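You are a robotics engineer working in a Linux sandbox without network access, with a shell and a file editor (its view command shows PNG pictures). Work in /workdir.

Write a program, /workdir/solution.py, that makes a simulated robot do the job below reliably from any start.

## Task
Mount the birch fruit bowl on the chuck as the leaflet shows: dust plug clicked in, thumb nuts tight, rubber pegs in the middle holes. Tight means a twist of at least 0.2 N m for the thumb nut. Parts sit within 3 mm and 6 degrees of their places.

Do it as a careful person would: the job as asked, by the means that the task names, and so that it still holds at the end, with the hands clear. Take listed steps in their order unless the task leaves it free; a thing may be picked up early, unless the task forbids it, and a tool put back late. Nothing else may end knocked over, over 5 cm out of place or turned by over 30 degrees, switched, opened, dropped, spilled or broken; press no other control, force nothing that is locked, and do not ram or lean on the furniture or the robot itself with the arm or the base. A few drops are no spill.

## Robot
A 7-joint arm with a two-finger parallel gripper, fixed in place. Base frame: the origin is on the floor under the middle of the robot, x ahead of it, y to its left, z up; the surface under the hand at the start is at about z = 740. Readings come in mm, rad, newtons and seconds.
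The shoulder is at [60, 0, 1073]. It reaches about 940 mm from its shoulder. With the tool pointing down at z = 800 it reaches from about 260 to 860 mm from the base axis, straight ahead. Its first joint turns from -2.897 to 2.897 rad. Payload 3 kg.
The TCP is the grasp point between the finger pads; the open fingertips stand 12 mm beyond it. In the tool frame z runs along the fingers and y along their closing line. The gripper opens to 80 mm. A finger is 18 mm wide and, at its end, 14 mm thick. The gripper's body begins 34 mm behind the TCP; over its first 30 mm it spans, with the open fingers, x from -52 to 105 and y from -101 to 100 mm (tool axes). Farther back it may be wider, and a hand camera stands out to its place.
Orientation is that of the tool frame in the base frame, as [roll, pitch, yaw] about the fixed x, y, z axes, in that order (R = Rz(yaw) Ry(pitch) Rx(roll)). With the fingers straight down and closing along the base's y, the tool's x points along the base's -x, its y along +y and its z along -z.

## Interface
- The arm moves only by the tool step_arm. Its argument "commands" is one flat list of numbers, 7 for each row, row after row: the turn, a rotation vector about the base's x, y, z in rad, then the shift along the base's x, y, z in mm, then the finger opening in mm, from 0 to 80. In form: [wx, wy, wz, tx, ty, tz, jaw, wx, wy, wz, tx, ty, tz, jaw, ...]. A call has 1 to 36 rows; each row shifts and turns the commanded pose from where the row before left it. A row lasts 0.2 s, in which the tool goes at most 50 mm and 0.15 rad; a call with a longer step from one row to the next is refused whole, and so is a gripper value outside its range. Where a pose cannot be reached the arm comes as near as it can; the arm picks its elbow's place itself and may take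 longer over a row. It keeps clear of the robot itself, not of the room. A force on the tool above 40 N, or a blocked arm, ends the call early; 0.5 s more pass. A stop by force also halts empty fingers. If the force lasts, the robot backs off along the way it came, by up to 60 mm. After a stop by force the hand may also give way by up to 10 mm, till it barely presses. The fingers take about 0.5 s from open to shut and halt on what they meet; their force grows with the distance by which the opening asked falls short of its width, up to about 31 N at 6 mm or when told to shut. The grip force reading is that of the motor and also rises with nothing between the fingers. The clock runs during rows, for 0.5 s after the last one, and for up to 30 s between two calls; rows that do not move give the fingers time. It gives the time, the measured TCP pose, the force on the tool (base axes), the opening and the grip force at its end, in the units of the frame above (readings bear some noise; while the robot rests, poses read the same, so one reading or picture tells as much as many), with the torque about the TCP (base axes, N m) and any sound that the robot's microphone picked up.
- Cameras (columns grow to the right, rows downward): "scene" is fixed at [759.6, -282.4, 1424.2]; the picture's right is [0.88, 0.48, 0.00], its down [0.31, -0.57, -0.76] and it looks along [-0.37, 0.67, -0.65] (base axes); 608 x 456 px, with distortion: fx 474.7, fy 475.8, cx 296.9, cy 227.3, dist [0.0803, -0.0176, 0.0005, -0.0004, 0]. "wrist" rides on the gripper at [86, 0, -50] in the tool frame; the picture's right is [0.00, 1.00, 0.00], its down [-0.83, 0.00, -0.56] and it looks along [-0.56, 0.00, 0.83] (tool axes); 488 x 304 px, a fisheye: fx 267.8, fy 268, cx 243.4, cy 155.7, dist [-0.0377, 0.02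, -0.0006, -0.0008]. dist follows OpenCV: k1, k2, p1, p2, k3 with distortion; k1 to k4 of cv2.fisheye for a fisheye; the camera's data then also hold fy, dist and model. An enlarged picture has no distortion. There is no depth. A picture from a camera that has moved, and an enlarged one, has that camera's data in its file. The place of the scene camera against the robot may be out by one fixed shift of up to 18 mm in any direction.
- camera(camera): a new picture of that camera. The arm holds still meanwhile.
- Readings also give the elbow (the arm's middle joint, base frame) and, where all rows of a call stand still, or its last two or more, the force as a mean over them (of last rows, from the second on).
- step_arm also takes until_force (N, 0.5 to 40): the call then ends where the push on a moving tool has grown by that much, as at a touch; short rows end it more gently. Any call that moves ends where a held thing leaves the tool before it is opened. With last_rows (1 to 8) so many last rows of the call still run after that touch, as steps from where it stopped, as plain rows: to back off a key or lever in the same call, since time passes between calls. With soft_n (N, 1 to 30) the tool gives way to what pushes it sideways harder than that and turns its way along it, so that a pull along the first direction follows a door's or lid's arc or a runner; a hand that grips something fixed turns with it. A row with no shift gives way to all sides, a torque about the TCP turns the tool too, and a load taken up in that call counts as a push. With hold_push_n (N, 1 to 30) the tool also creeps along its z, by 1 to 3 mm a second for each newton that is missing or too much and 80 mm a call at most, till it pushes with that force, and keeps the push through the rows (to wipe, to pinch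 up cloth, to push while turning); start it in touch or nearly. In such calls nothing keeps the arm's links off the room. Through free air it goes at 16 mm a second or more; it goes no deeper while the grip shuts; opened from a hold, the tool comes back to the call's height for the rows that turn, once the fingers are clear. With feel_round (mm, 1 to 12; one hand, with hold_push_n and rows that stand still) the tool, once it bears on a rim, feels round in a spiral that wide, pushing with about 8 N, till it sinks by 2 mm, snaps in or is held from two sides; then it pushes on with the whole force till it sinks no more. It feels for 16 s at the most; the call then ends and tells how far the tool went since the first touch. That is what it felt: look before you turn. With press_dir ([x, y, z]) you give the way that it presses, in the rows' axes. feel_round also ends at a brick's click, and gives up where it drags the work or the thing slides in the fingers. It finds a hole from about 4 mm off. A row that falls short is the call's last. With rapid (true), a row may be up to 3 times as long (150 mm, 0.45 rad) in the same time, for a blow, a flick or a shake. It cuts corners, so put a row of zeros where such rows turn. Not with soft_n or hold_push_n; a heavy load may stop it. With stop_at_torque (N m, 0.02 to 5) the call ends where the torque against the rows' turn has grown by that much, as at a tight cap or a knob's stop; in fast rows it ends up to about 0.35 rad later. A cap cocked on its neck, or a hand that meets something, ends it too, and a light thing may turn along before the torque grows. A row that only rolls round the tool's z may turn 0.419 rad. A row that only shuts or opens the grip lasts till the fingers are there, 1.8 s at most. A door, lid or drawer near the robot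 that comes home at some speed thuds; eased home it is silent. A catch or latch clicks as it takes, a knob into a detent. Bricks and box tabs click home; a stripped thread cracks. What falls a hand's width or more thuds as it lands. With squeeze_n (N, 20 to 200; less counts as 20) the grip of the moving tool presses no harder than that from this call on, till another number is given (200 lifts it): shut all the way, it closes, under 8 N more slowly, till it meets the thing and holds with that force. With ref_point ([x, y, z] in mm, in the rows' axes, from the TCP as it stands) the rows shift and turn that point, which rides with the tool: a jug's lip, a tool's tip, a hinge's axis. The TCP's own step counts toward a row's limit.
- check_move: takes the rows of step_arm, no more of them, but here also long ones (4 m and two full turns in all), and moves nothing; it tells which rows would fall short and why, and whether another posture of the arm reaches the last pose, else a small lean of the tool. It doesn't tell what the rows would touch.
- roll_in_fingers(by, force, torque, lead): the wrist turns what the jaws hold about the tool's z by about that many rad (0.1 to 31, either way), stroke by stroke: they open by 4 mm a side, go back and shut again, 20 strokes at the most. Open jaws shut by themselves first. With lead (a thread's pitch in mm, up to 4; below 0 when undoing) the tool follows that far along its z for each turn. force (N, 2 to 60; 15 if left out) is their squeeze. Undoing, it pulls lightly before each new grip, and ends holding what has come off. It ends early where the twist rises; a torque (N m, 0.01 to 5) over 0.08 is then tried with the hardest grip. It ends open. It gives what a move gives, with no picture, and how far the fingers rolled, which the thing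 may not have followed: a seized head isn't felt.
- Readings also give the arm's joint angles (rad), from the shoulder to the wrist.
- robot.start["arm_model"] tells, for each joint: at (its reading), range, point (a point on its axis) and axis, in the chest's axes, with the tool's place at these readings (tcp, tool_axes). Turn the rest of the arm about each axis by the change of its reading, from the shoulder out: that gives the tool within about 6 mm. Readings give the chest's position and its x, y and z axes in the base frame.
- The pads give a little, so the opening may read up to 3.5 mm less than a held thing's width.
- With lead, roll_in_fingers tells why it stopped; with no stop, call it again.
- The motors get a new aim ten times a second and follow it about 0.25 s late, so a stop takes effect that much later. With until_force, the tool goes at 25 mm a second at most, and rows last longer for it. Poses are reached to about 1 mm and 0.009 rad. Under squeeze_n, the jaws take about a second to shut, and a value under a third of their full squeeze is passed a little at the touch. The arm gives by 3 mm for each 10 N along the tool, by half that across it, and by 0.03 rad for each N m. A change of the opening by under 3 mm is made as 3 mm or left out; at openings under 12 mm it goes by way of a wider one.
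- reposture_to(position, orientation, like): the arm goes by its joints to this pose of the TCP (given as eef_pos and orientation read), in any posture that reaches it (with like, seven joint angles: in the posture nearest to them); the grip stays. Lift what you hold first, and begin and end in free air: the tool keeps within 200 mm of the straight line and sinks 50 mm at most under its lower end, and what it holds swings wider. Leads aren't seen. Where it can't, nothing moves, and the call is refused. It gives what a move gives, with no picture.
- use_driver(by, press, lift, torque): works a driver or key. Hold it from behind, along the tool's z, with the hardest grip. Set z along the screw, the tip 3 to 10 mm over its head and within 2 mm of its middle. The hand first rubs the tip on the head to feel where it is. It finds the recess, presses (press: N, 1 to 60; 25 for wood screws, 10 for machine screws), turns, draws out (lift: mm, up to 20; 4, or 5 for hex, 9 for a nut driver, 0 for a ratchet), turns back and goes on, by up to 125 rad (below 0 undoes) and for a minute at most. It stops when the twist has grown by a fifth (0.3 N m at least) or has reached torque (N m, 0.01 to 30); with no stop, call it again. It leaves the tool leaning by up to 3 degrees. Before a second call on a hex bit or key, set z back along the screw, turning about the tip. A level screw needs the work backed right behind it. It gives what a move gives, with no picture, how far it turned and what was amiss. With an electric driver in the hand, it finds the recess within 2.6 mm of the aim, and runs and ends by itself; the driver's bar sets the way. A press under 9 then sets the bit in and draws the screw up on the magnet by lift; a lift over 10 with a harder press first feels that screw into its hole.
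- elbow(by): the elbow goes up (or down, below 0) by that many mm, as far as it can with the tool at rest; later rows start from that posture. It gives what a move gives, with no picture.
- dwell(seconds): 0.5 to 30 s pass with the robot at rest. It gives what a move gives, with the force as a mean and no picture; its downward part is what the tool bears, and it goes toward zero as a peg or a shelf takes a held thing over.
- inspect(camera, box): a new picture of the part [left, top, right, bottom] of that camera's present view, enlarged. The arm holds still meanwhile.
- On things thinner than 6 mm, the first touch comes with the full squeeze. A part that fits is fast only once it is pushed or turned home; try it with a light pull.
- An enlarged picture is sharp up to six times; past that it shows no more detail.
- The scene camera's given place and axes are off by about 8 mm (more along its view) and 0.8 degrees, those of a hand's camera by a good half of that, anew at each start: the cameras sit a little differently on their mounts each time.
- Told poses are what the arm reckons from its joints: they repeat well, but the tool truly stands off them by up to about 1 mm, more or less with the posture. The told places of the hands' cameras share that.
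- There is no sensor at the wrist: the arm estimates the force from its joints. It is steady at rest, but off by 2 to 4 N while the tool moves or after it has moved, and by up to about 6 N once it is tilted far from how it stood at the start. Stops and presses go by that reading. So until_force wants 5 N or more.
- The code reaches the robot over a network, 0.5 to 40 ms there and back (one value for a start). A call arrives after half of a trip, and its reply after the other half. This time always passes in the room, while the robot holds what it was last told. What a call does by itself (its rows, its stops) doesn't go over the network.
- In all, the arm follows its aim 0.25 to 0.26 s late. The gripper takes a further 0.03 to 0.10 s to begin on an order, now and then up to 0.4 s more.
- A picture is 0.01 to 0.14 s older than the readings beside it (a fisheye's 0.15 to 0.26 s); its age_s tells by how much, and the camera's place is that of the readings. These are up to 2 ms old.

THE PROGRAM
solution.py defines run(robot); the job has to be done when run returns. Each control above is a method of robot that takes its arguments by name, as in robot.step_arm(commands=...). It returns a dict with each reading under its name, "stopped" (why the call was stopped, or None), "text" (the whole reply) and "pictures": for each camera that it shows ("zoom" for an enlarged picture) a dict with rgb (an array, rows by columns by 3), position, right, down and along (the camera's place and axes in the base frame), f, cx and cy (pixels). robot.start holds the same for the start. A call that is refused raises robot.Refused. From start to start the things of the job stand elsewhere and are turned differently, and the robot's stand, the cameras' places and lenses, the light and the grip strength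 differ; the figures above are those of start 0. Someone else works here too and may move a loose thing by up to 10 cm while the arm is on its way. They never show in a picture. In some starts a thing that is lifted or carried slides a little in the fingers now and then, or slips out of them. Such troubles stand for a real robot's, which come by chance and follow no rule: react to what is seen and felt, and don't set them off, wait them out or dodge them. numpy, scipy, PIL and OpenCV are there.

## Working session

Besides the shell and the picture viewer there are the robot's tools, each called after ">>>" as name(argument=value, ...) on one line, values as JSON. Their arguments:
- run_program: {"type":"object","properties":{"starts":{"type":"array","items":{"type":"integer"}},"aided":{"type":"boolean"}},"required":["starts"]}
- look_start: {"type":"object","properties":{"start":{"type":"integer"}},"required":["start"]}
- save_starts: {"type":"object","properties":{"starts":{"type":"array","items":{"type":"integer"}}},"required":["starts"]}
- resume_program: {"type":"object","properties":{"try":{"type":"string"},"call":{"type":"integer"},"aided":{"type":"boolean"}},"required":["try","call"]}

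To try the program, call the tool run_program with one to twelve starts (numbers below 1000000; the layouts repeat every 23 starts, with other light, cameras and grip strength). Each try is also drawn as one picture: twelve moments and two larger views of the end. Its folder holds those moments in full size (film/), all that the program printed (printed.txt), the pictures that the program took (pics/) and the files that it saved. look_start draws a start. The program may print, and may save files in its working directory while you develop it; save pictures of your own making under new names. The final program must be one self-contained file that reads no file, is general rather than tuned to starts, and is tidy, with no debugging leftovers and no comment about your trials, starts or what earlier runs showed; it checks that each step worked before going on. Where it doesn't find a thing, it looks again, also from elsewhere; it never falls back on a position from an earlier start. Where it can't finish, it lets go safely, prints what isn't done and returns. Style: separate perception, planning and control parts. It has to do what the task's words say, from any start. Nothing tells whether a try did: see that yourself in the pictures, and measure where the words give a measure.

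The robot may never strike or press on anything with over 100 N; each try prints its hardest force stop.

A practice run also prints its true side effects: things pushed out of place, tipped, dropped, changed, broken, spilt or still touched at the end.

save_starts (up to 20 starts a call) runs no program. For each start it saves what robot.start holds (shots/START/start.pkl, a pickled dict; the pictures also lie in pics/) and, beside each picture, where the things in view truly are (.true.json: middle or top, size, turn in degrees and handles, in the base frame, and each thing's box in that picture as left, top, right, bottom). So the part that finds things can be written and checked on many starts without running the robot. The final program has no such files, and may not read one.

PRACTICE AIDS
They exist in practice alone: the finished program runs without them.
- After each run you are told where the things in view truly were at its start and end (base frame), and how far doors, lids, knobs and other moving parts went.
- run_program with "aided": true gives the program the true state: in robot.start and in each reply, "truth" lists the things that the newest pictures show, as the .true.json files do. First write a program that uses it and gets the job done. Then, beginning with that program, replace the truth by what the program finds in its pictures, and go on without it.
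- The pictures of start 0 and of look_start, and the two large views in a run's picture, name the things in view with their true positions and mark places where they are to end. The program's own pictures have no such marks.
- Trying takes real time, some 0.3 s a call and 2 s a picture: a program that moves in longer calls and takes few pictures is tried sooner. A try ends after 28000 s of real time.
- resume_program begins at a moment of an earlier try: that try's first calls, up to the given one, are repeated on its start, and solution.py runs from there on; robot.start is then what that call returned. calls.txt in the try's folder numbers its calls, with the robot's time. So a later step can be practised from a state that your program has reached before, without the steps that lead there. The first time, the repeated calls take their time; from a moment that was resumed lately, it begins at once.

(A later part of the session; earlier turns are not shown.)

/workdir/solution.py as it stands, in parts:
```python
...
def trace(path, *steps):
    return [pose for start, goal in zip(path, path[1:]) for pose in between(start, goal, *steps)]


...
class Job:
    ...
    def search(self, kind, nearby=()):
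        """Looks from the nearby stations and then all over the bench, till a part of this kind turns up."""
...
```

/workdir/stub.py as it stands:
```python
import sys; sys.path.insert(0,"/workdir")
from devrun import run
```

View /workdir/tmp/ends_0.png

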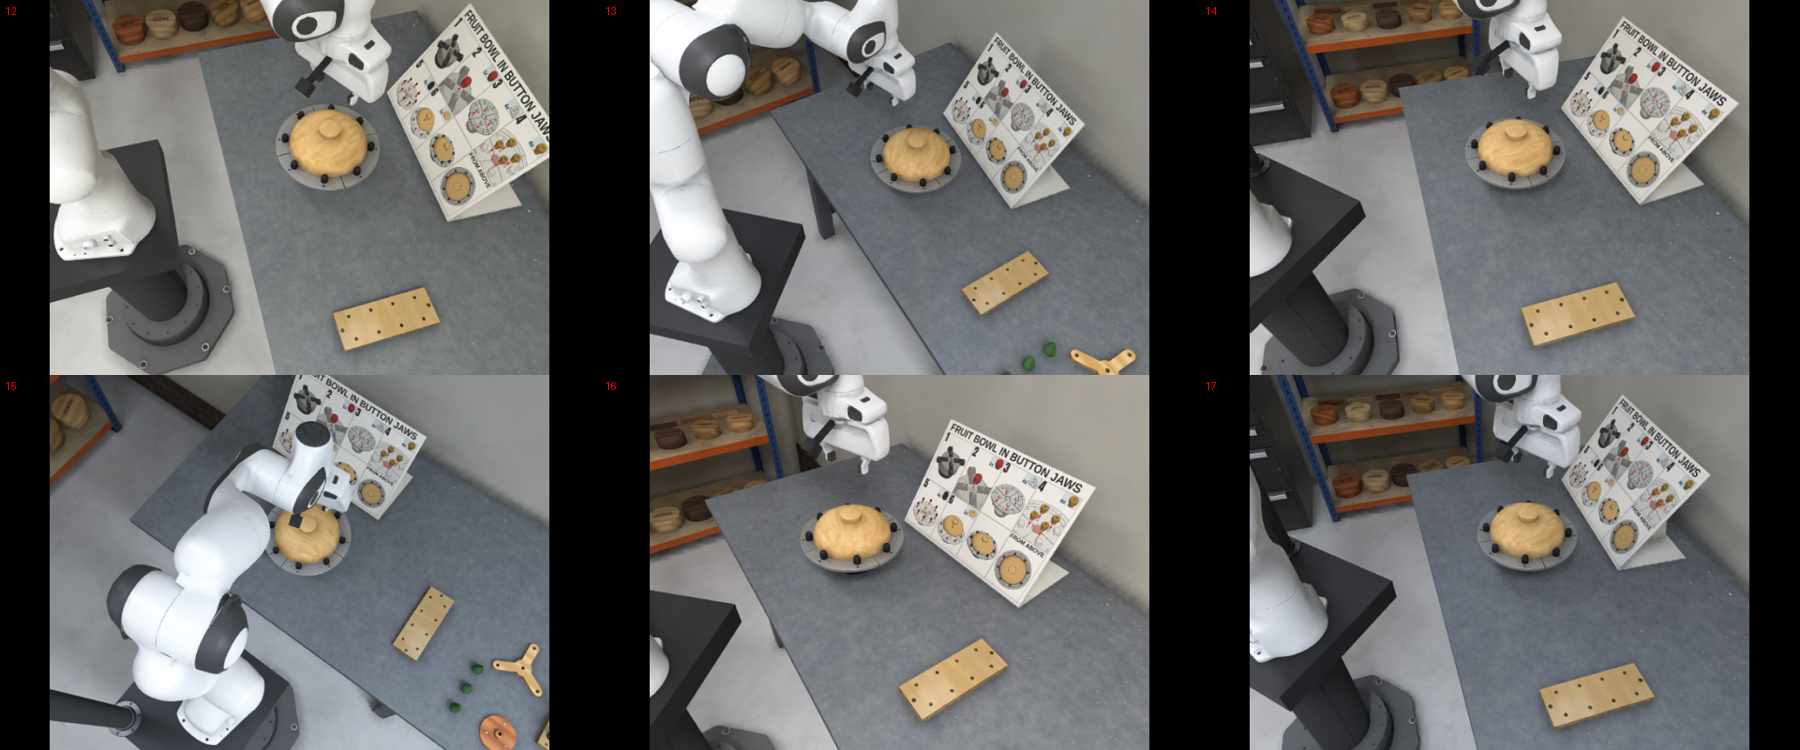

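View /workdir/tmp/ends_1.png

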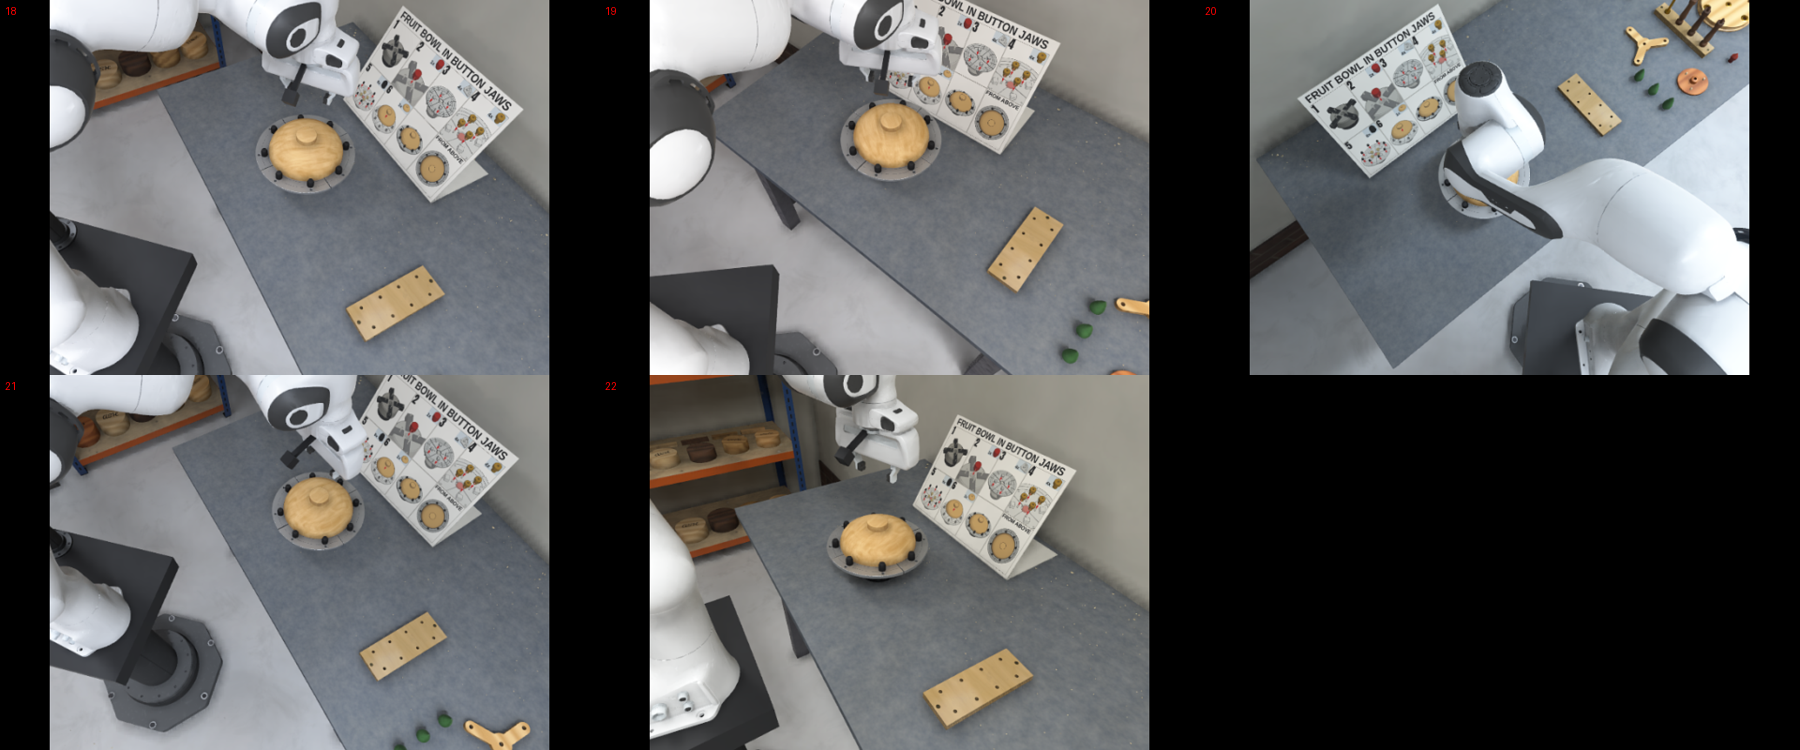

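```bash
cd /workdir; cmp prog.py tmp/prog_047.py && cp stub.py solution.py; cat tr.sh sm.sh; cat dev.py | head -80
```

```text
#!/bin/bash
# usage: tr.sh run [from [to]] ; compact trace (N=1: notes only)
R=$(ls -d runs/*$1* | tail -1)
awk -v a=${2:-0} -v b=${3:-99999} '/^[0-9]/{n=$1} n>=a&&n<=b' $R/trace.txt | grep -v ' inspect \| camera ' | { if [ -n "$N" ]; then awk '/^[0-9]/{n=$1} /^#/{print n,$0}'; else cat; fi; } | sed -E -e 's/step_arm //; s/the force on the tool changed by as much as was asked[^"]*/FORCE/; s/, /,/g; s/ q7 [-0-9.]*//; s/ q \[[^]]*\]//; s/ T \[[^]]*\]//; s/\[.mean force: [^]]*\].\]//; s/ +/ /g; s/(\] )\[[-0-9.,]*\] F/\1F/' | cut -c1-${W:-200}
#!/bin/bash
# summary of runs: sm.sh 032
for R in runs/*$1*; do python3 - $R <<'P'
import sys,re
T=open(sys.argv[1]+'/trace.txt').read().split('\n'); o=[]
def col(tag,f): return [f(l) for l in T if l.startswith('# '+tag)]
ins={}
for l in T:
    if l.startswith('# LOWER'): low=float(l.split()[-1])
    if l.startswith('# INSERT'): k=l.split()[3]; ins.setdefault(k,[]).append(f"{low:.0f}>{float(l.split()[-1]):.0f}" if low>1.5 else '.')
held=[float(re.search(r'(\d\.\d\d)/',l)[1]) for l in T if l.startswith('# HELD')]
slid=[l[7:].replace('  ',' ') for l in T if l.startswith('# HELD') and ('NONE' in l or max(abs(float(x)) for x in re.search(r'\[(.*?)\]',l)[1].split())>2)]
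fs=[float(re.search(r'(\d\.\d\d)/',l)[1]) for l in T if l.startswith('# SIGHT') and 'False' in l]
ts=[float(re.search(r'(\d\.\d\d)/',l)[1]) for l in T if l.startswith('# SIGHT') and 'True' in l]
print(sys.argv[1][-3:],col('MAP',lambda l:l.split('missing')[1].replace(', ','')[:9]),'aside',sum(l.endswith('aside') for l in T),'false',len(fs),max(fs,default=0),'true',min(ts,default=0),'held',min(held,default=0),' '.join(k+':'+' '.join(v).replace('. ','.') for k,v in ins.items()),*slid,*[l for l in T if l.startswith('# TRUTH') and not l.endswith(' 0') and 'leaflet' not in l])
P
done
import sys, pickle, numpy as np
sys.path.insert(0,'/workdir')
from prog import *
np.set_printoptions(suppress=True,linewidth=200,precision=2)
STD=('t','eef_pos','orientation','contact_force','wrist_torque','width','grip_force','joint angles','stopped','text','truth','pictures','elbow','chest position','chest axes','arm_model',"joints allow a turn about the tool's z of")
class Spy:
    def __init__(s,robot,verbose=True):
        s.r=robot; s.start=robot.start; s.Refused=robot.Refused; s.log=[]; s.tag=''; s.extra=None; s.last=robot.start; s.n=0; s.f=open('trace.txt','w'); s.truth=robot.start.get('truth')
    def __getattr__(s,name):
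        def call(**k):
            r=getattr(s.r,name)(**k); s.n+=1
            if 'truth' in r: s.truth=r['truth']
            if 'eef_pos' in r:
                s.last=r
                o={a:b for a,b in k.items() if a!='commands'}
                if 'commands' in k:
                    c=np.reshape(k['commands'],(-1,7)); o=f"{len(c)}r d={c[:,3:6].sum(0).round(1).tolist()} j={c[-1,6]:.0f} {o or ''}"
                ex=[l for l in r['text'].split('\n') if l.split(':')[0] not in STD]
                print(s.n,name,o,'-> t',r['t'],r['eef_pos'],r['orientation'],'F',r['contact_force'],'T',r['wrist_torque'],'w',r['width'],r['grip_force'],'q',np.round(r['joint angles'],1).tolist(),ex or '',file=s.f,flush=True)
            else: print(s.n,name,k if name!='check_move' else f"{len(k['commands'])//7}r "+r['text'],file=s.f,flush=True)
            for n,p in r.get('pictures',{}).items():
                s.log.append(dict(n=s.n,extra=s.extra,tag=s.tag,pic=p,cam=k.get('camera'),st={a:s.last[a] for a in STD[:8]},truth=r.get('truth')))
            return r
        return call
    def note(s,*a): print('#',*a,file=s.f,flush=True)
    def save(s): pickle.dump(s.log,open('log.pkl','wb'))
def cal0():
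    p,R,cp,cy=pickle.load(open('/workdir/tmp/cal0.pkl','rb')); return Pose(p,R),Pose.level(cp,cy)
def cube(c,h): return np.array(c,float)+np.array(list(itertools.product((-h,h),repeat=3)))
def side(v,c,xr,zr,res,grid=5):
    c=np.array(c,float); d=unit((c-v.camera.p)*[1,1,0]); e=np.cross(d,UP)
    X,Z=np.meshgrid(np.arange(xr[0],xr[1],res),np.arange(zr[1],zr[0],-res))
    im=v.sample(v.rgb,v.project(c+X[...,None]*e+Z[...,None]*UP))[...,::-1].astype(np.uint8).copy()
    for x in np.arange(np.ceil(xr[0]/grid)*grid,xr[1],grid):
        for z in np.arange(np.ceil(zr[0]/grid)*grid,zr[1],grid): cv2.circle(im,(int(round((x-xr[0])/res)),int(round((zr[1]-z)/res))),1 if x and z else 2,(0,255,0),-1)
    return im
def bgr(l): return np.ascontiguousarray((l['pic']['rgb'] if isinstance(l,dict) else l.rgb)[...,::-1]).astype(np.uint8)
sys.path.insert(0,'/workdir/tmp')
from mont import mont

def tool_of(l):
    st=l['st']; return Pose(st['eef_pos'],Rotation.from_euler('xyz',st['orientation']).as_matrix())
LENS=np.array([86.2,0,-50.45])
def view_of(l,mount=Pose(),lens=None):
    """lens: told_lens.p for the TCP-based position (None: the told position)"""
    if l['cam']=='scene': return View(l['pic'])
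    T=tool_of(l); v=View(l['pic'],[T(grown(s,1.2)) for s in fingers(l['st']['width'])])
    return v.placed((v.camera if lens is None else Pose(T(lens),v.camera.R))@mount)
def draw(v,shape,pose,im=None,col=(0,255,0),k=1):
    im=bgr(v).copy() if im is None else im
    p,n=shape.outline(v,pose)
    for q in v.project(pose(p)): cv2.circle(im,(int(round(q[0]*k)),int(round(q[1]*k))),0 if k<2 else 1,col,-1)
    return im
```

>>> run_program(starts=[12,19], aided=true)

```text
start 12: the program ran to its end; ended at 928 s after 544 calls; force stops 0; side effects: none; picture: runs/048_start12/film.png
truly, at the start (base frame, mm): jaw plate middle [414.0, 186.0, 750.0], turned 179.0 degrees; jaw plate middle [665.0, 197.0, 750.0], turned 94.0 degrees; jaw plate middle [632.0, 398.0, 750.0], turned -85.0 degrees; jaw plate middle [414.0, 390.0, 750.0], turned -57.0 degrees; rubber peg middle [495.0, -365.0, 761.0], turned -90.0 degrees; rubber peg middle [495.0, -411.0, 761.0], turned -90.0 degrees; rubber peg middle [545.0, -365.0, 761.0], turned -90.0 degrees; rubber peg middle [545.0, -411.0, 761.0], turned -90.0 degrees; rubber peg middle [595.0, -365.0, 761.0], turned -90.0 degrees; rubber peg middle [595.0, -411.0, 761.0], turned -90.0 degrees; rubber peg middle [645.0, -365.0, 761.0], turned -90.0 degrees; rubber peg middle [645.0, -411.0, 761.0], turned -90.0 degrees; birch fruit bowl middle [620.0, -207.0, 772.0], turned -109.0 degrees; dust plug middle [362.0, -36.0, 753.0], turned -91.0 degrees; thumb nut middle [410.0, -137.0, 752.0], turned -71.0 degrees; thumb nut middle [458.0, -95.0, 752.0], turned -87.0 degrees
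truly, at the end (base frame, mm): jaw plate middle [620.0, -30.0, 832.0], turned -45.0 degrees; jaw plate middle [620.0, 70.0, 832.0], turned 45.0 degrees; jaw plate middle [520.0, 70.0, 832.0], turned 135.0 degrees; jaw plate middle [520.0, -30.0, 832.0], turned -135.0 degrees; rubber peg middle [474.0, -19.0, 836.0], turned -67.0 degrees; rubber peg middle [474.0, 60.0, 836.0], turned -22.0 degrees; rubber peg middle [530.0, -76.0, 836.0], turned -68.0 degrees; rubber peg middle [530.0, 115.0, 836.0], turned 0.0 degrees; rubber peg middle [610.0, -76.0, 836.0], turned -135.0 degrees; rubber peg middle [610.0, 115.0, 836.0], turned 0.0 degrees; rubber peg middle [666.0, -20.0, 836.0], turned -46.0 degrees; rubber peg middle [666.0, 59.0, 836.0], turned -22.0 degrees; birch fruit bowl middle [571.0, 20.0, 862.0], turned -154.0 degrees; chuck leaflet middle [904.0, -11.0, 873.0], turned -92.0 degrees
[541] The bowl is mounted.

start 19: the program ran to its end; ended at 1093 s after 642 calls; force stops 0; side effects: none; picture: runs/048_start19/film.png
truly, at the start (base frame, mm): jaw plate middle [277.0, 567.0, 750.0], turned 43.0 degrees; jaw plate middle [384.0, 686.0, 750.0], turned -125.0 degrees; jaw plate middle [238.0, 858.0, 750.0], turned -84.0 degrees; jaw plate middle [110.0, 686.0, 750.0], turned 138.0 degrees; rubber peg middle [679.0, 163.0, 761.0], turned -45.0 degrees; rubber peg middle [711.0, 130.0, 761.0], turned -45.0 degrees; rubber peg middle [714.0, 198.0, 761.0], turned -45.0 degrees; rubber peg middle [747.0, 165.0, 761.0], turned -45.0 degrees; rubber peg middle [750.0, 233.0, 761.0], turned -45.0 degrees; rubber peg middle [782.0, 201.0, 761.0], turned -45.0 degrees; rubber peg middle [785.0, 269.0, 761.0], turned -45.0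 degrees; rubber peg middle [817.0, 236.0, 761.0], turned -45.0 degrees; birch fruit bowl middle [629.0, 359.0, 772.0], turned -38.0 degrees; dust plug middle [233.0, 470.0, 753.0], turned 22.0 degrees; thumb nut middle [468.0, 309.0, 752.0], turned -76.0 degrees; thumb nut middle [437.0, 349.0, 752.0], turned -80.0 degrees
truly, at the end (base frame, mm): jaw plate middle [530.0, 488.0, 832.0], turned 0.0 degrees; jaw plate middle [389.0, 488.0, 832.0], turned -180.0 degrees; jaw plate middle [460.0, 417.0, 832.0], turned -90.0 degrees; jaw plate middle [459.0, 558.0, 832.0], turned 90.0 degrees; rubber peg middle [421.0, 392.0, 836.0], turned 0.0 degrees; rubber peg middle [364.0, 448.0, 836.0], turned -67.0 degrees; rubber peg middle [500.0, 393.0, 836.0], turned -1.0 degrees; rubber peg middle [364.0, 527.0, 836.0], turned -45.0 degrees; rubber peg middle [556.0, 448.0, 836.0], turned -45.0 degrees; rubber peg middle [420.0, 583.0, 836.0], turned -45.0 degrees; rubber peg middle [555.0, 527.0, 836.0], turned -24.0 degrees; rubber peg middle [499.0, 583.0, 836.0], turned -135.0 degrees; birch fruit bowl middle [460.0, 488.0, 862.0], turned -83.0 degrees; chuck leaflet middle [662.0, 682.0, 873.0], turned -43.0 degrees
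[165] Trouble: a jaw plate slipped out of the fingers.
[190] Trouble: a jaw plate slipped out of the fingers.
[239] Trouble: a jaw plate can't be taken where it seems to lie.
[639] The bowl is mounted.
```

```bash
cd /workdir; cp tmp/prog_047.py solution.py
python3 - <<'E'
import difflib,re
for s in (12,19):
    def L(r):
        o=[];p=0
        for l in open(f'runs/{r}_start{s}/calls.txt'):
            w=l.split()
            if len(w)<4 or not w[0].isdigit(): continue
            o.append((int(w[0]),float(w[1]),w[3],round(float(w[1])-p,1)));p=float(w[1])
        return o
    a,b=L('047'),L('048')
    sm=difflib.SequenceMatcher(None,[x[2] for x in a],[x[2] for x in b],autojunk=False)
    print('==',s,len(a),len(b))
    for tag,i1,i2,j1,j2 in sm.get_opcodes():
        if tag!='equal': print(tag,'047:',a[i1][0] if i1<len(a) else None,i2-i1,'048:',b[j1][0] if j1<len(b) else None,j2-j1,[ (x[2][:4],x[3]) for x in a[i1:i2]][:8])
E
for s in 12 19; do python3 - $s <<'E'
import re,sys,numpy as np
rows=[]
for l in open(f'/workdir/runs/048_start{sys.argv[1]}/trace.txt'):
    m=re.search(r' F (\[.*?\])',l)
    if m and 'step_arm' in l: rows.append((np.linalg.norm(eval(m[1])),l[:210].strip()))
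for f,l in sorted(rows,reverse=True)[:6]: print(round(f),l)
E
done
```

```text
== 12 547 544
delete 047: 67 2 048: 67 0 [('insp', 0.1), ('insp', 0.0)]
delete 047: 71 1 048: 69 0 [('insp', 4.1)]
delete 047: 117 1 048: 114 0 [('step', 1.5)]
delete 047: 227 7 048: 223 0 [('chec', 0.4), ('step', 2.5), ('came', 0.0), ('insp', 0.2), ('chec', 0.8), ('step', 2.3), ('insp', 0.0)]
insert 047: 294 0 048: 283 2 []
insert 047: 302 0 048: 293 1 []
insert 047: 349 0 048: 341 2 []
insert 047: 357 0 048: 351 1 []
delete 047: 465 14 048: 460 0 [('insp', 0.0), ('chec', 0.9), ('step', 4.1), ('insp', 0.0), ('step', 3.5), ('step', 2.3), ('step', 1.1), ('chec', 0.0)]
insert 047: 510 0 048: 491 15 []
delete 047: 519 1 048: 515 0 [('insp', 0.2)]
insert 047: 522 0 048: 517 1 []
insert 047: None 0 048: 544 1 []
== 19 614 642
delete 047: 70 1 048: 70 0 [('insp', 0.1)]
delete 047: 73 3 048: 72 0 [('insp', 3.3), ('insp', 0.2), ('insp', 0.2)]
delete 047: 157 2 048: 153 0 [('insp', 0.0), ('step', 3.0)]
insert 047: 166 0 048: 160 9 []
insert 047: 188 0 048: 191 28 []
delete 047: 202 2 048: 233 0 [('step', 4.0), ('elbo', 1.1)]
delete 047: 229 1 048: 258 0 [('step', 1.6)]
delete 047: 304 1 048: 332 0 [('step', 1.4)]
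delete 047: 505 1 048: 532 0 [('step', 1.5)]
insert 047: 516 0 048: 542 1 []
insert 047: None 0 048: 642 1 []
9 188 step_arm 13r d=[0.0, 0.0, -0.7] j=0  -> t 295.9 [596.6, 45.7, 858.2] [-3.142, 0.012, 1.712] F [7.7, -3.8, -1.2] T [0.41, 0.13, 0.16] w 24.7 39.8 q [0.8, 0.4, -0.6, 2.3, 0.4, 0.6, 1.2]
8 185 step_arm 13r d=[0.0, 0.0, -0.7] j=0  -> t 288.1 [596.6, 45.5, 858.3] [3.14, 0.011, 1.705] F [7.0, -4.2, 1.0] T [0.31, 0.07, -0.02] w 24.7 40.3 q [0.8, 0.4, -0.7, 2.3, 0.4, 0.6, 1.2]
7 194 step_arm 13r d=[0.0, 0.0, -0.7] j=0  -> t 310.9 [596.7, 45.8, 858.5] [3.138, 0.007, 1.698] F [6.2, -3.1, -0.2] T [0.25, 0.15, -0.02] w 24.2 39.5 q [0.7, 0.4, -0.6, 2.3, 0.4, 0.6, 1.3]
7 206 step_arm 13r d=[0.0, 0.0, -0.7] j=0  -> t 340.5 [596.5, 47.3, 858.5] [3.138, 0.002, 1.709] F [5.9, 3.0, 0.4] T [0.06, -0.04, 0.25] w 24.4 40.0 q [0.7, 0.4, -0.6, 2.3, 0.4, 0.6, 1.3]
6 530 step_arm 14r d=[0.2, -0.5, -23.5] j=0 {'until_force': 7.0} -> t 920.9 [570.7, 19.8, 894.5] [3.138, -0.002, -2.625] F [-0.2, -2.1, 5.8] T [0.52, 0.1, 0.23] w 49.1 38.9 q [-0.1, 0.2, 0.1, 2.4, -0.0, 0.6, -0.5
6 472 step_arm 9r d=[0.2, 0.4, -12.5] j=0 {'until_force': 7.0} -> t 842.0 [530.8, -75.5, 844.3] [3.134, 0.005, -3.011] F [-0.5, 1.6, 5.5] T [-0.05, 0.13, 0.18] w 15.9 39.6 q [-0.2, 0.2, 0.1, 2.5, -0.0, 0.4, -0.3]
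7 128 step_arm 16r d=[-0.6, -1.2, -19.7] j=0 {'until_force': 31.0} -> t 134.4 [459.5, 487.7, 845.4] [3.141, 0.004, -1.964] F [-3.7, -4.4, 4.8] T [0.06, -0.11, 0.07] w 0.0 32.6 q [0.9, 0.6, -0.0, 1.9, 0.0, 0.7, -0
6 515 step_arm 9r d=[0.3, -0.3, -13.0] j=0 {'until_force': 7.0} -> t 917.6 [555.6, 527.9, 844.8] [3.138, 0.0, -1.962] F [0.7, 3.5, 5.0] T [0.15, -0.04, 0.05] w 15.4 42.4 q [1.0, 0.8, -0.2, 1.4, 0.2, 0.9, -0.5] ['
6 344 step_arm 13r d=[0.0, 0.0, -0.7] j=0  -> t 570.4 [498.1, 487.2, 857.4] [3.138, 0.002, 2.463] F [4.6, 3.7, 1.2] T [0.0, 0.07, 0.06] w 24.3 45.1 q [1.3, 0.7, -0.5, 1.8, 0.4, 0.8, 1.3]
6 333 step_arm 10r d=[-0.0, 0.1, -14.1] j=0 {'until_force': 7.0} -> t 547.4 [498.2, 488.2, 862.3] [-3.136, 0.005, -2.229] F [2.9, 2.8, 4.3] T [-0.13, -0.14, -0.11] w 24.6 44.1 q [0.8, 0.6, 0.0, 1.8, -0.0, 0.8, -0
5 120 step_arm 7r d=[0.4, -0.2, -8.3] j=0 {'until_force': 7.0} -> t 121.0 [460.0, 488.0, 839.1] [-3.141, 0.002, -2.356] F [-0.9, -0.8, 5.1] T [0.04, 0.03, 0.09] w 26.2 45.3 q [1.0, 0.6, -0.1, 1.9, 0.1, 0.7, 0.0]
5 356 step_arm 13r d=[0.0, 0.0, -0.7] j=0  -> t 600.7 [498.3, 487.3, 858.0] [3.14, 0.0, 2.463] F [2.9, 2.9, 2.8] T [-0.03, 0.24, 0.13] w 24.6 45.2 q [1.3, 0.7, -0.5, 1.8, 0.4, 0.8, 1.3]
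```

```bash
cd /workdir; cat src/60*.py src/70*.py 2>/dev/null | head -700; ls src
```

```text
# ============================================================================
# Control: the arm, its gripper and its cameras
# ============================================================================

WRIST_PLAY = 0.013


class Arm:
    """Moves the tool by measured poses and keeps the latest readings."""

    def __init__(self, robot):
        self.robot = robot
        self.reading = robot.start
        self.opening = 80.0
        self.mount = Pose()
        self.at_rest = True
        self.asked = self.pose
        self.first_view = View(robot.camera(camera="wrist")["pictures"]["wrist"])
        self.told_lens = self.pose.inverse() @ self.first_view.camera

    @property
    def pose(self):
        return Pose(self.reading["eef_pos"], Rotation.from_euler("xyz", self.reading["orientation"]).as_matrix())

    @property
    def width(self):
        return self.reading["width"]

    @property
    def heard(self):
        return "heard:" in self.reading["text"]

    @property
    def swivel(self):
        """How far the elbow has swung aside."""
        return abs(self.reading["joint angles"][2])

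    @property
    def twist(self):
        """How far the forearm has rolled."""
        return abs(self.reading["joint angles"][4])

    def run(self, steps, openings=None, **options):
        """Runs rows of (turn, shift). Returns why they ended early, or None."""
        rows = np.column_stack([steps, openings or [self.opening] * len(steps)]).tolist()
        for first in range(0, len(rows), 36):
            self.reading = self.robot.step_arm(commands=sum(rows[first:first + 36], []), **options)
            self.at_rest = not np.any(rows[-1][:6])
            if "out of reach" in self.reading["text"]:
                return "out of reach"
            if self.reading["stopped"]:
                return self.reading["stopped"]
        return None

    def move(self, *goals, step=40.0, rest=2, **options):
        """Goes through the poses on straight lines, `step` mm a row."""
        poses = [self.pose]
        if np.linalg.norm(poses[0].turn_to(self.asked)) < WRIST_PLAY:
            poses = [Pose(poses[0].p, self.asked.R)]
        for goal in goals:
            poses += between(poses[-1], goal, step)
        self.asked = poses[-1]
        steps = [np.r_[a.turn_to(b), b.p - a.p] for a, b in zip(poses, poses[1:])]
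        return self.run(steps + [np.zeros(6)] * rest, **options)

    def can_follow(self, *goals):
        """Whether the arm, from its present posture, gets through these poses with no joint coming to its end."""
        poses = [self.pose, *trace([self.pose, *goals], np.inf, 0.5)]
        rows = [np.r_[a.turn_to(b), b.p - a.p, self.opening] for a, b in zip(poses, poses[1:])]
        return "at its end" not in self.robot.check_move(commands=np.ravel(rows[:36]).tolist())["text"]

    def spin(self, angle, step, sink=0.0, **options):
        """Turns about the vertical, after one row for the fingers."""
        count = int(np.ceil(abs(angle) / step))
        self.asked = self.asked.moved(np.zeros(3), UP * angle)
        return self.run([np.zeros(6)] + [np.r_[UP * angle, -UP * sink] / count] * count, **options)

    def raise_elbow(self):
        """Brings the elbow back up where turning the hand has swung it aside."""
        if self.swivel > 0.45:
            self.reading, self.at_rest = self.robot.elbow(by=150), False

    def reposture(self, pose):
        """Goes by the joints, through free air, to a pose with the elbow straight up."""
        angles = Rotation.from_matrix(pose.R).as_euler("xyz")
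        like = [bearing(pose.p - SHOULDER), 0.0, 0.0, 2.0, 0.0, 1.1, -wrist_angle(pose)]
        self.reading = self.robot.reposture_to(position=pose.p.tolist(), orientation=angles.tolist(), like=like)
        self.asked, self.at_rest = pose, False

    def wait(self, rows=2, **options):
        return self.run([np.zeros(6)] * rows, **options)

    def grip(self, *openings):
        """Takes the fingers through these openings, one after the other."""
        self.opening = openings[-1]
        self.wait(len(openings) + 1, openings=[*openings, self.opening])

    def look(self, points=None):
        """A picture from the hand, enlarged to hold the points if any are given."""
        if not self.at_rest:
            self.wait(1)
        if points is None:
            picture = self.robot.camera(camera="wrist")["pictures"]["wrist"]
        else:
            picture = self.robot.inspect(camera="wrist", box=self.box_round(points))["pictures"]["zoom"]
        view = View(picture, [self.pose(grown(piece, 1.2)) for piece in fingers(self.width)])
        return view.placed(Pose(self.pose(self.told_lens.p), view.camera.R) @ self.mount)

    def look_at(self, *parts, margin=20.0):
        return self.look(grown(np.concatenate([corners for part in parts for corners in part.corners()]), margin))

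    def box_round(self, points):
        view = self.first_view.placed(self.pose @ self.lens)
        pixels, size = view.project(points), np.array(view.rgb.shape[1::-1])
        low, high = np.clip(pixels.min(axis=0), 0, size), np.clip(pixels.max(axis=0), 0, size)
        half = np.maximum(high - low, 60) / 2
        middle = np.clip((low + high) / 2, half, size - half)
        return [int(round(v)) for v in (*(middle - half), *(middle + half))]

    @property
    def lens(self):
        """The hand camera's pose in the tool frame."""
        return self.told_lens @ self.mount

# ============================================================================
# Control: the job
# ============================================================================

TOUCH = 7.0                 # N
STROKE = 4.6                # the wrist's turn for each new grip on a nut
NUT_STROKES = 10            # six turns of thread, and the rest with the pads slipping on the seated nut
TIGHT = 0.2                 # N m
SEAT_PLAY = 2.5
MOST_TROUBLES, MOST_STEPS = 8, 80


class Job:
    """Takes the parts to the chuck one by one, checks each, and sorts out what goes wrong."""

    def __init__(self, robot):
        self.arm = Arm(robot)
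        self.bench = None
        self.aim = self.arm.pose
        self.load, self.held = None, None
        self.lost = []
        self.troubles = 0   # since the last part went on

    def run(self):
        bench = self.bench = map_bench(self.arm)
        most_mounted = 0
        for _ in range(MOST_STEPS):
            try:
                self.tidy_up()
                kinds = bench.outstanding()
                if kinds in ([], [BOWLS]):
                    self.check_pegs()
                if not kinds:
                    return
                self.advance(kinds[0])
            except Trouble as trouble:
                print(f"Trouble: {trouble}.")
                bench.shunned.append(self.aim)
                self.troubles += 1
                if self.troubles == MOST_TROUBLES:
                    break
            if len(bench.mounted) > most_mounted:
                most_mounted, self.troubles = len(bench.mounted), 0
        raise Trouble("too many tries have failed")

    def advance(self, kind):
        """Mounts one part of this kind, or sets one aside that can't go straight on or is in the way."""
        if not any(part.kind is kind for part in self.bench.loose) and not self.search(kind):
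            raise Trouble(f"a {kind.name} was not found")
        for part, seat in itertools.product(self.bench.loose, self.bench.free_seats(kind) if kind.proud else []):
            if part.kind is kind and apart(part.pose.p, seat.p) < 4.0 and part.pose.p[2] < seat.p[2] + 3.0:
                return self.drive_home(part, seat.raised(-kind.proud))
        part, destination = plan_next(self.bench, kind, self.arm.pose)
        if part is None:
            stuck = [part for part in self.bench.loose if part.kind is kind]
            raise self.lose(stuck[self.troubles % len(stuck)], "can't be taken where it seems to lie")
        landing = self.take(part, destination)
        if destination is table_landings:
            self.set_aside(landing)
        else:
            self.put_on_chuck(landing @ self.held)

    # ---- moving about

    def move(self, *goals, **options):
        stopped = self.arm.move(*goals, **options)
        self.check_load()
        return stopped

    def check_load(self):
        if self.load and self.arm.width < self.load.kind.width - 5.0:
            part, self.load = self.load, None
            part.pose = Pose(self.bench.ground(self.arm.pose.p, -UP)) @ Pose(part.kind.middle * [-1, -1, 0])
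            raise self.lose(part, "slipped out of the fingers")

    def route_to(self, goal, onward=()):
        """A free route to a pose, if the arm can follow it and then go on through the onward poses; else None."""
        solids = hand_solids(max(self.arm.width, self.arm.opening))
        solids += load_solids(self.load.kind, self.held) if self.load else []
        route = plan_route(Room(self.bench), solids, self.arm.pose, goal)
        return route if route and self.arm.can_follow(*route, *onward) else None

    def travel(self, goal, onward=()):
        self.aim, route = goal, self.route_to(goal, onward)
        if route is None and max(self.arm.swivel, self.arm.twist) > 0.45:
            self.unwind()
            route = self.route_to(goal, onward)
        if route is None:
            self.bench.shunned += onward[-1:]
            raise Trouble("there is no free way that the arm can follow")
        if stopped := self.move(*route):
            raise Trouble(f"the arm stopped on its way: {stopped}")
        self.arm.raise_elbow()

    def tour(self, stations):
        """Goes to one station after the other, leaving out those that the hand can't get to."""
        for station in stations:
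            try:
                self.travel(station)
            except Trouble:
                continue
            yield station

    def unwind(self):
        """Brings the arm back into its usual posture, high over the bench, if it can."""
        ahead = bearing(self.arm.pose.p - SHOULDER)
        aloft = about_shoulder(EASY_REACH, ahead, self.bench.table + LEAFLET_HEIGHT + 80.0)
        route = self.route_to(Pose(aloft, self.arm.pose.R))
        if route and not self.move(*route):
            with contextlib.suppress(self.arm.robot.Refused):
                self.arm.reposture(Pose.tool(aloft, ahead))
            self.check_load()

    def back_off(self):
        self.move(backed(self.arm.pose, HOVER), step=25.0)

    # ---- finding parts again

    def lose(self, part, what):
        self.bench.remove(part)
        self.lost.append(part)
        return Trouble(f"a {part.kind.name} {what}")

    def tidy_up(self):
        """Between steps: sets down what is still held, and looks for what has gone from its place."""
        if self.load:
            landings = table_landings(self.bench, self.load)(self.held)
            _, landing = plan_landing(Room(self.bench), self.load.kind, landings)
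            if landing is None:
                raise Trouble("there is no free place on the table")
            self.set_aside(landing)
        if self.arm.swivel > 0.9:
            self.unwind()
        while self.lost:
            part = self.lost.pop()
            vantages = collections.deque(plan_vantages(Room(self.bench), self.arm.lens, part.middle, 320.0))
            vantages.rotate(1 - self.troubles)
            self.search(part.kind, vantages)

    def search(self, kind, nearby=()):
        """Looks from the nearby stations and then all over the bench, till a part of this kind turns up."""
        bench, missing, offset = self.bench, self.bench.missing(kind), wrap(0.1 * self.troubles, 0.45)
        stations = [*nearby, *survey_stations(self.arm, bench.chuck, offset),
                    *plan_vantages(Room(bench), self.arm.lens, bench.chuck.p + UP * 75.0, 320.0),
                    *survey_stations(self.arm, bench.chuck, -0.1 - offset)]
        for _ in self.tour(stations if missing else []):
            scan(self.arm, bench, [kind], any_lie=True)
            if bench.missing(kind) < missing:
                return True
        return False

    # ---- taking and leaving

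    def line_up(self, part, destination):
        """Brings the open hand over a part, as seen from close by, and returns the plan for taking it."""
        arm = self.arm
        for looks in range(5):
            arm.opening = opening_for(part)
            plan = plan_transfer(self.bench, part, destination, arm.pose)
            if plan is None:
                raise Trouble(f"a {part.kind.name} can't be taken as it lies")
            hover, spot = backed(plan.hand, HOVER), part.spot
            if looks and apart(hover.p, arm.pose.p) < 15 and np.linalg.norm(hover.turn_to(arm.pose)) < 0.3:
                return plan
            self.travel(hover, onward=[plan.hand, *plan.way_out, *plan_carry(self.bench, part, plan)])
            if not self.bench.sight(arm.look_at(part), part):
                raise self.lose(part, "is no longer where it was seen")
            if looks > 1 and np.linalg.norm(part.spot - spot) < 2.0:
                return plan
        raise Trouble(f"no settled way was found to take a {part.kind.name}")

    def take(self, part, destination):
        """Takes a part and lifts it clear. Returns the tool pose at which to leave it."""
        arm, width, plan = self.arm, part.kind.width, self.line_up(part, destination)
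        self.move(backed(plan.hand, HOVER - 15.0), plan.hand, step=12.0, until_force=TOUCH)
        if np.linalg.norm(arm.pose.p - plan.hand.p) > 3.5:
            self.back_off()
            raise Trouble(f"the hand stopped short of a {part.kind.name}")
        arm.grip(width + 12.0, width + 8.0, width + 4.0, width, 0.0)
        if not -3.0 < arm.width - width < (ROUGH_SLACK if destination is table_landings else 3.0):
            arm.grip(opening_for(part))
            self.back_off()
            raise Trouble(f"the fingers did not shut on a {part.kind.name}")
        self.bench.remove(part)
        slip = plan.hand.inverse()(arm.pose.p) * [1, 0, 1]
        self.load, self.held = part, Pose(plan.held.p - slip, plan.held.R)
        self.move(*plan.way_out, step=12.0, rest=0)
        return plan.landing

    def lower(self, hand, clearance):
        """Lowers the load gently from this far above a tool pose till it rests. Returns by how much it fell short."""
        self.move(hand.raised(clearance), step=5.0, rest=1)
        self.move(hand.raised(-1.5), step=2.0, until_force=TOUCH)
        return self.arm.pose.p[2] - hand.p[2]

    def let_go(self):
        part, self.load = self.load, None
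        part.pose = self.arm.pose @ self.held
        self.arm.grip(self.arm.width + LEAVE_SLACK)
        self.back_off()
        return part

    def set_aside(self, landing):
        self.travel(landing.raised(30.0))
        self.lower(landing.raised(-3.0), 15.0)
        part = self.let_go()
        if not self.bench.sight(self.arm.look_at(part), part):
            raise self.lose(part, "did not stay where it was set down")
        part.rests += 1
        self.bench.loose.append(part)

    def insert(self, goal, depth):
        """Lines the load up with its seat by sight and lowers it in. Returns by how much it fell short."""
        arm, part = self.arm, self.load
        self.travel(goal.raised(depth + 14.0) @ self.held.inverse())
        part.pose = arm.pose @ self.held
        view = arm.look_at(part, Part(part.kind, goal), margin=max(15.0, 45.0 - part.kind.radius))
        pose = sight_held(view, part, arm.pose)
        if pose is None:
            raise Trouble(f"a {part.kind.name} is not seen between the fingers")
        part.pose, self.held = pose, arm.pose.inverse() @ pose
        hand = self.bench.sight_seat(view, Part(part.kind, goal), part.corners()) @ goal @ self.held.inverse()
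        # The bowl isn't felt in: its rim would prise the pegs out.
        if self.lower(hand, depth + 3.0) > 1.2 and part.kind is not BOWLS:
            arm.wait(3, hold_push_n=10, feel_round=3, press_dir=[0, 0, -1])
            self.check_load()
        return arm.pose.p[2] - hand.p[2]

    def put_on_chuck(self, goal):
        kind = self.load.kind
        depth = kind.mouth - kind.proud
        for nudge in [np.zeros(3), *polar(0.8, 2.4 * np.arange(6))]:
            if self.insert(goal.moved(nudge), depth) < min(4.5, 0.6 * depth):
                break
            self.move(self.arm.pose.raised(depth + 10.0), step=15.0)
        else:
            raise Trouble(f"a {kind.name} does not go into its place")
        part = self.let_go()
        part.pose = goal
        self.bench.loose.append(part)
        self.drive_home(part, goal.raised(-kind.proud))

    # ---- making fast and checking

    def sits_at(self, part, seat):
        """Looks whether a part sits in its seat, and from other sides too before it is taken not to."""
        found = None
        vantages = plan_vantages(Room(self.bench, part), self.arm.lens, part.middle, 170.0)
        for _ in itertools.chain([self.arm.pose], self.tour(vantages)):
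            pose = self.bench.sight_placed(self.arm.look_at(part, margin=max(15.0, 45.0 - part.kind.radius)), part)
            if pose is None:
                continue
            offset = pose(part.kind.middle) - seat(part.kind.middle)
            if offset[2] < SEAT_PLAY and apart(offset, 0.0) < SEAT_PLAY and Part(part.kind, pose).upright:
                return True
            if found:
                break
            found = pose
        if found is None:
            raise self.lose(part, "is not in its place")
        part.pose = found
        return False

    def drive_home(self, part, seat):
        """Presses or screws a part home as its kind needs, and enters it as mounted once it is seen to sit there."""
        make_fast = {PLUGS: self.press_down, NUTS: self.screw_down, PEGS: self.press_down}.get(part.kind)
        seated = self.sits_at(part, part.pose) and not part.kind.proud
        if not seated and make_fast:
            make_fast(part, seat)
            part.pose = seat
            seated = self.sits_at(part, seat)
        if not seated:
            raise Trouble(f"a {part.kind.name} does not sit right")
        self.bench.remove(part)
        self.bench.mounted.append(Part(part.kind, seat))

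    def check_pegs(self):
        """Makes sure that all pegs are still in their seats."""
        for peg in [part for part in self.bench.mounted if part.kind is PEGS]:
            if not self.sits_at(peg, peg.pose):
                self.bench.remove(peg)
                self.bench.loose.append(peg)
                raise Trouble("a rubber peg has been knocked askew")

    def press_down(self, part, seat):
        """Presses on a part's top with the shut fingertips."""
        arm, top = self.arm, part.kind.body[:, 2].max()
        room, solids = Room(self.bench, part), hand_solids(0.0)
        homes = [Pose.tool(seat.p + UP * (top + 12.0), heading) for heading in np.arange(16) * np.pi / 8]
        home = min(homes, key=lambda pose: awkwardness(room, solids, pose) + np.linalg.norm(arm.pose.turn_to(pose)))
        arm.opening = 0.0
        self.travel(home.raised(35.0))
        self.move(home.raised(part.kind.mouth + 3.0), step=15.0, rest=1)
        for force in (20.0, 31.0):
            self.move(home.raised(-2.0 - force / 2.5), step=1.5, until_force=force)
            if arm.heard:
                break
        self.move(home.raised(30.0), step=30.0, rest=0)
        arm.opening = part.kind.width + TAKE_SLACK
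        self.move(home.raised(HOVER - 10.0), rest=3)

    def screw_down(self, part, seat):
        """Turns a nut clockwise by more than its thread is long, and on till it holds the wrist back twice running."""
        start = Pose.tool(seat.p + UP * 30.0, bearing(seat.p - SHOULDER) + WRIST_MIDDLE + STROKE / 2)
        self.arm.opening = part.kind.width + LEAVE_SLACK
        self.travel(start.raised(35.0))
        self.move(start, step=12.0, until_force=TOUCH)
        for count in range(1, NUT_STROKES + 6):
            self.stroke(start, STROKE)
            if count >= NUT_STROKES and all(self.stroke(start, 1.6, stop_at_torque=TIGHT) for _ in range(2)):
                self.back_off()
                return
        self.back_off()
        raise Trouble("a thumb nut does not come tight")

    def stroke(self, start, angle, **options):
        """Grips, turns clockwise, lets go and turns back. Returns why the turn ended early, or None."""
        arm = self.arm
        arm.opening = 0.0
        stopped = arm.spin(-angle, 0.385, sink=angle / (2 * np.pi), **options)
        arm.opening = NUTS.width + LEAVE_SLACK
        arm.spin(wrist_angle(start) - wrist_angle(arm.pose), 0.385)
        arm.move(start, rest=0)
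        return stopped

    # ---- the end

    def withdraw(self):
        """Sets down anything still held and brings the open hand clear."""
        try:
            if self.load:
                self.tidy_up()
        except Trouble:
            if self.load:
                self.arm.move(self.arm.pose.raised(self.bench.table - self.arm.pose.p[2]), until_force=TOUCH)
        self.arm.grip(min(80.0, self.arm.width + TAKE_SLACK))
        self.arm.move(self.arm.pose.raised(80.0))


def run(robot):
    job = Job(robot)
    try:
        job.run()
        print("The bowl is mounted.")
    except (Trouble, robot.Refused) as trouble:
        undone = job.bench.outstanding() if job.bench else KINDS
        print(f"Stopped: {trouble}. Not done: {', '.join(kind.name for kind in undone) or 'the last check'}.")
    finally:
        job.withdraw()
00_head.py
10_base.py
30_view.py
40_parts.py
45_find.py
48_bench.py
50_plan.py
60_arm.py
65_scout.py
70_job.py
```

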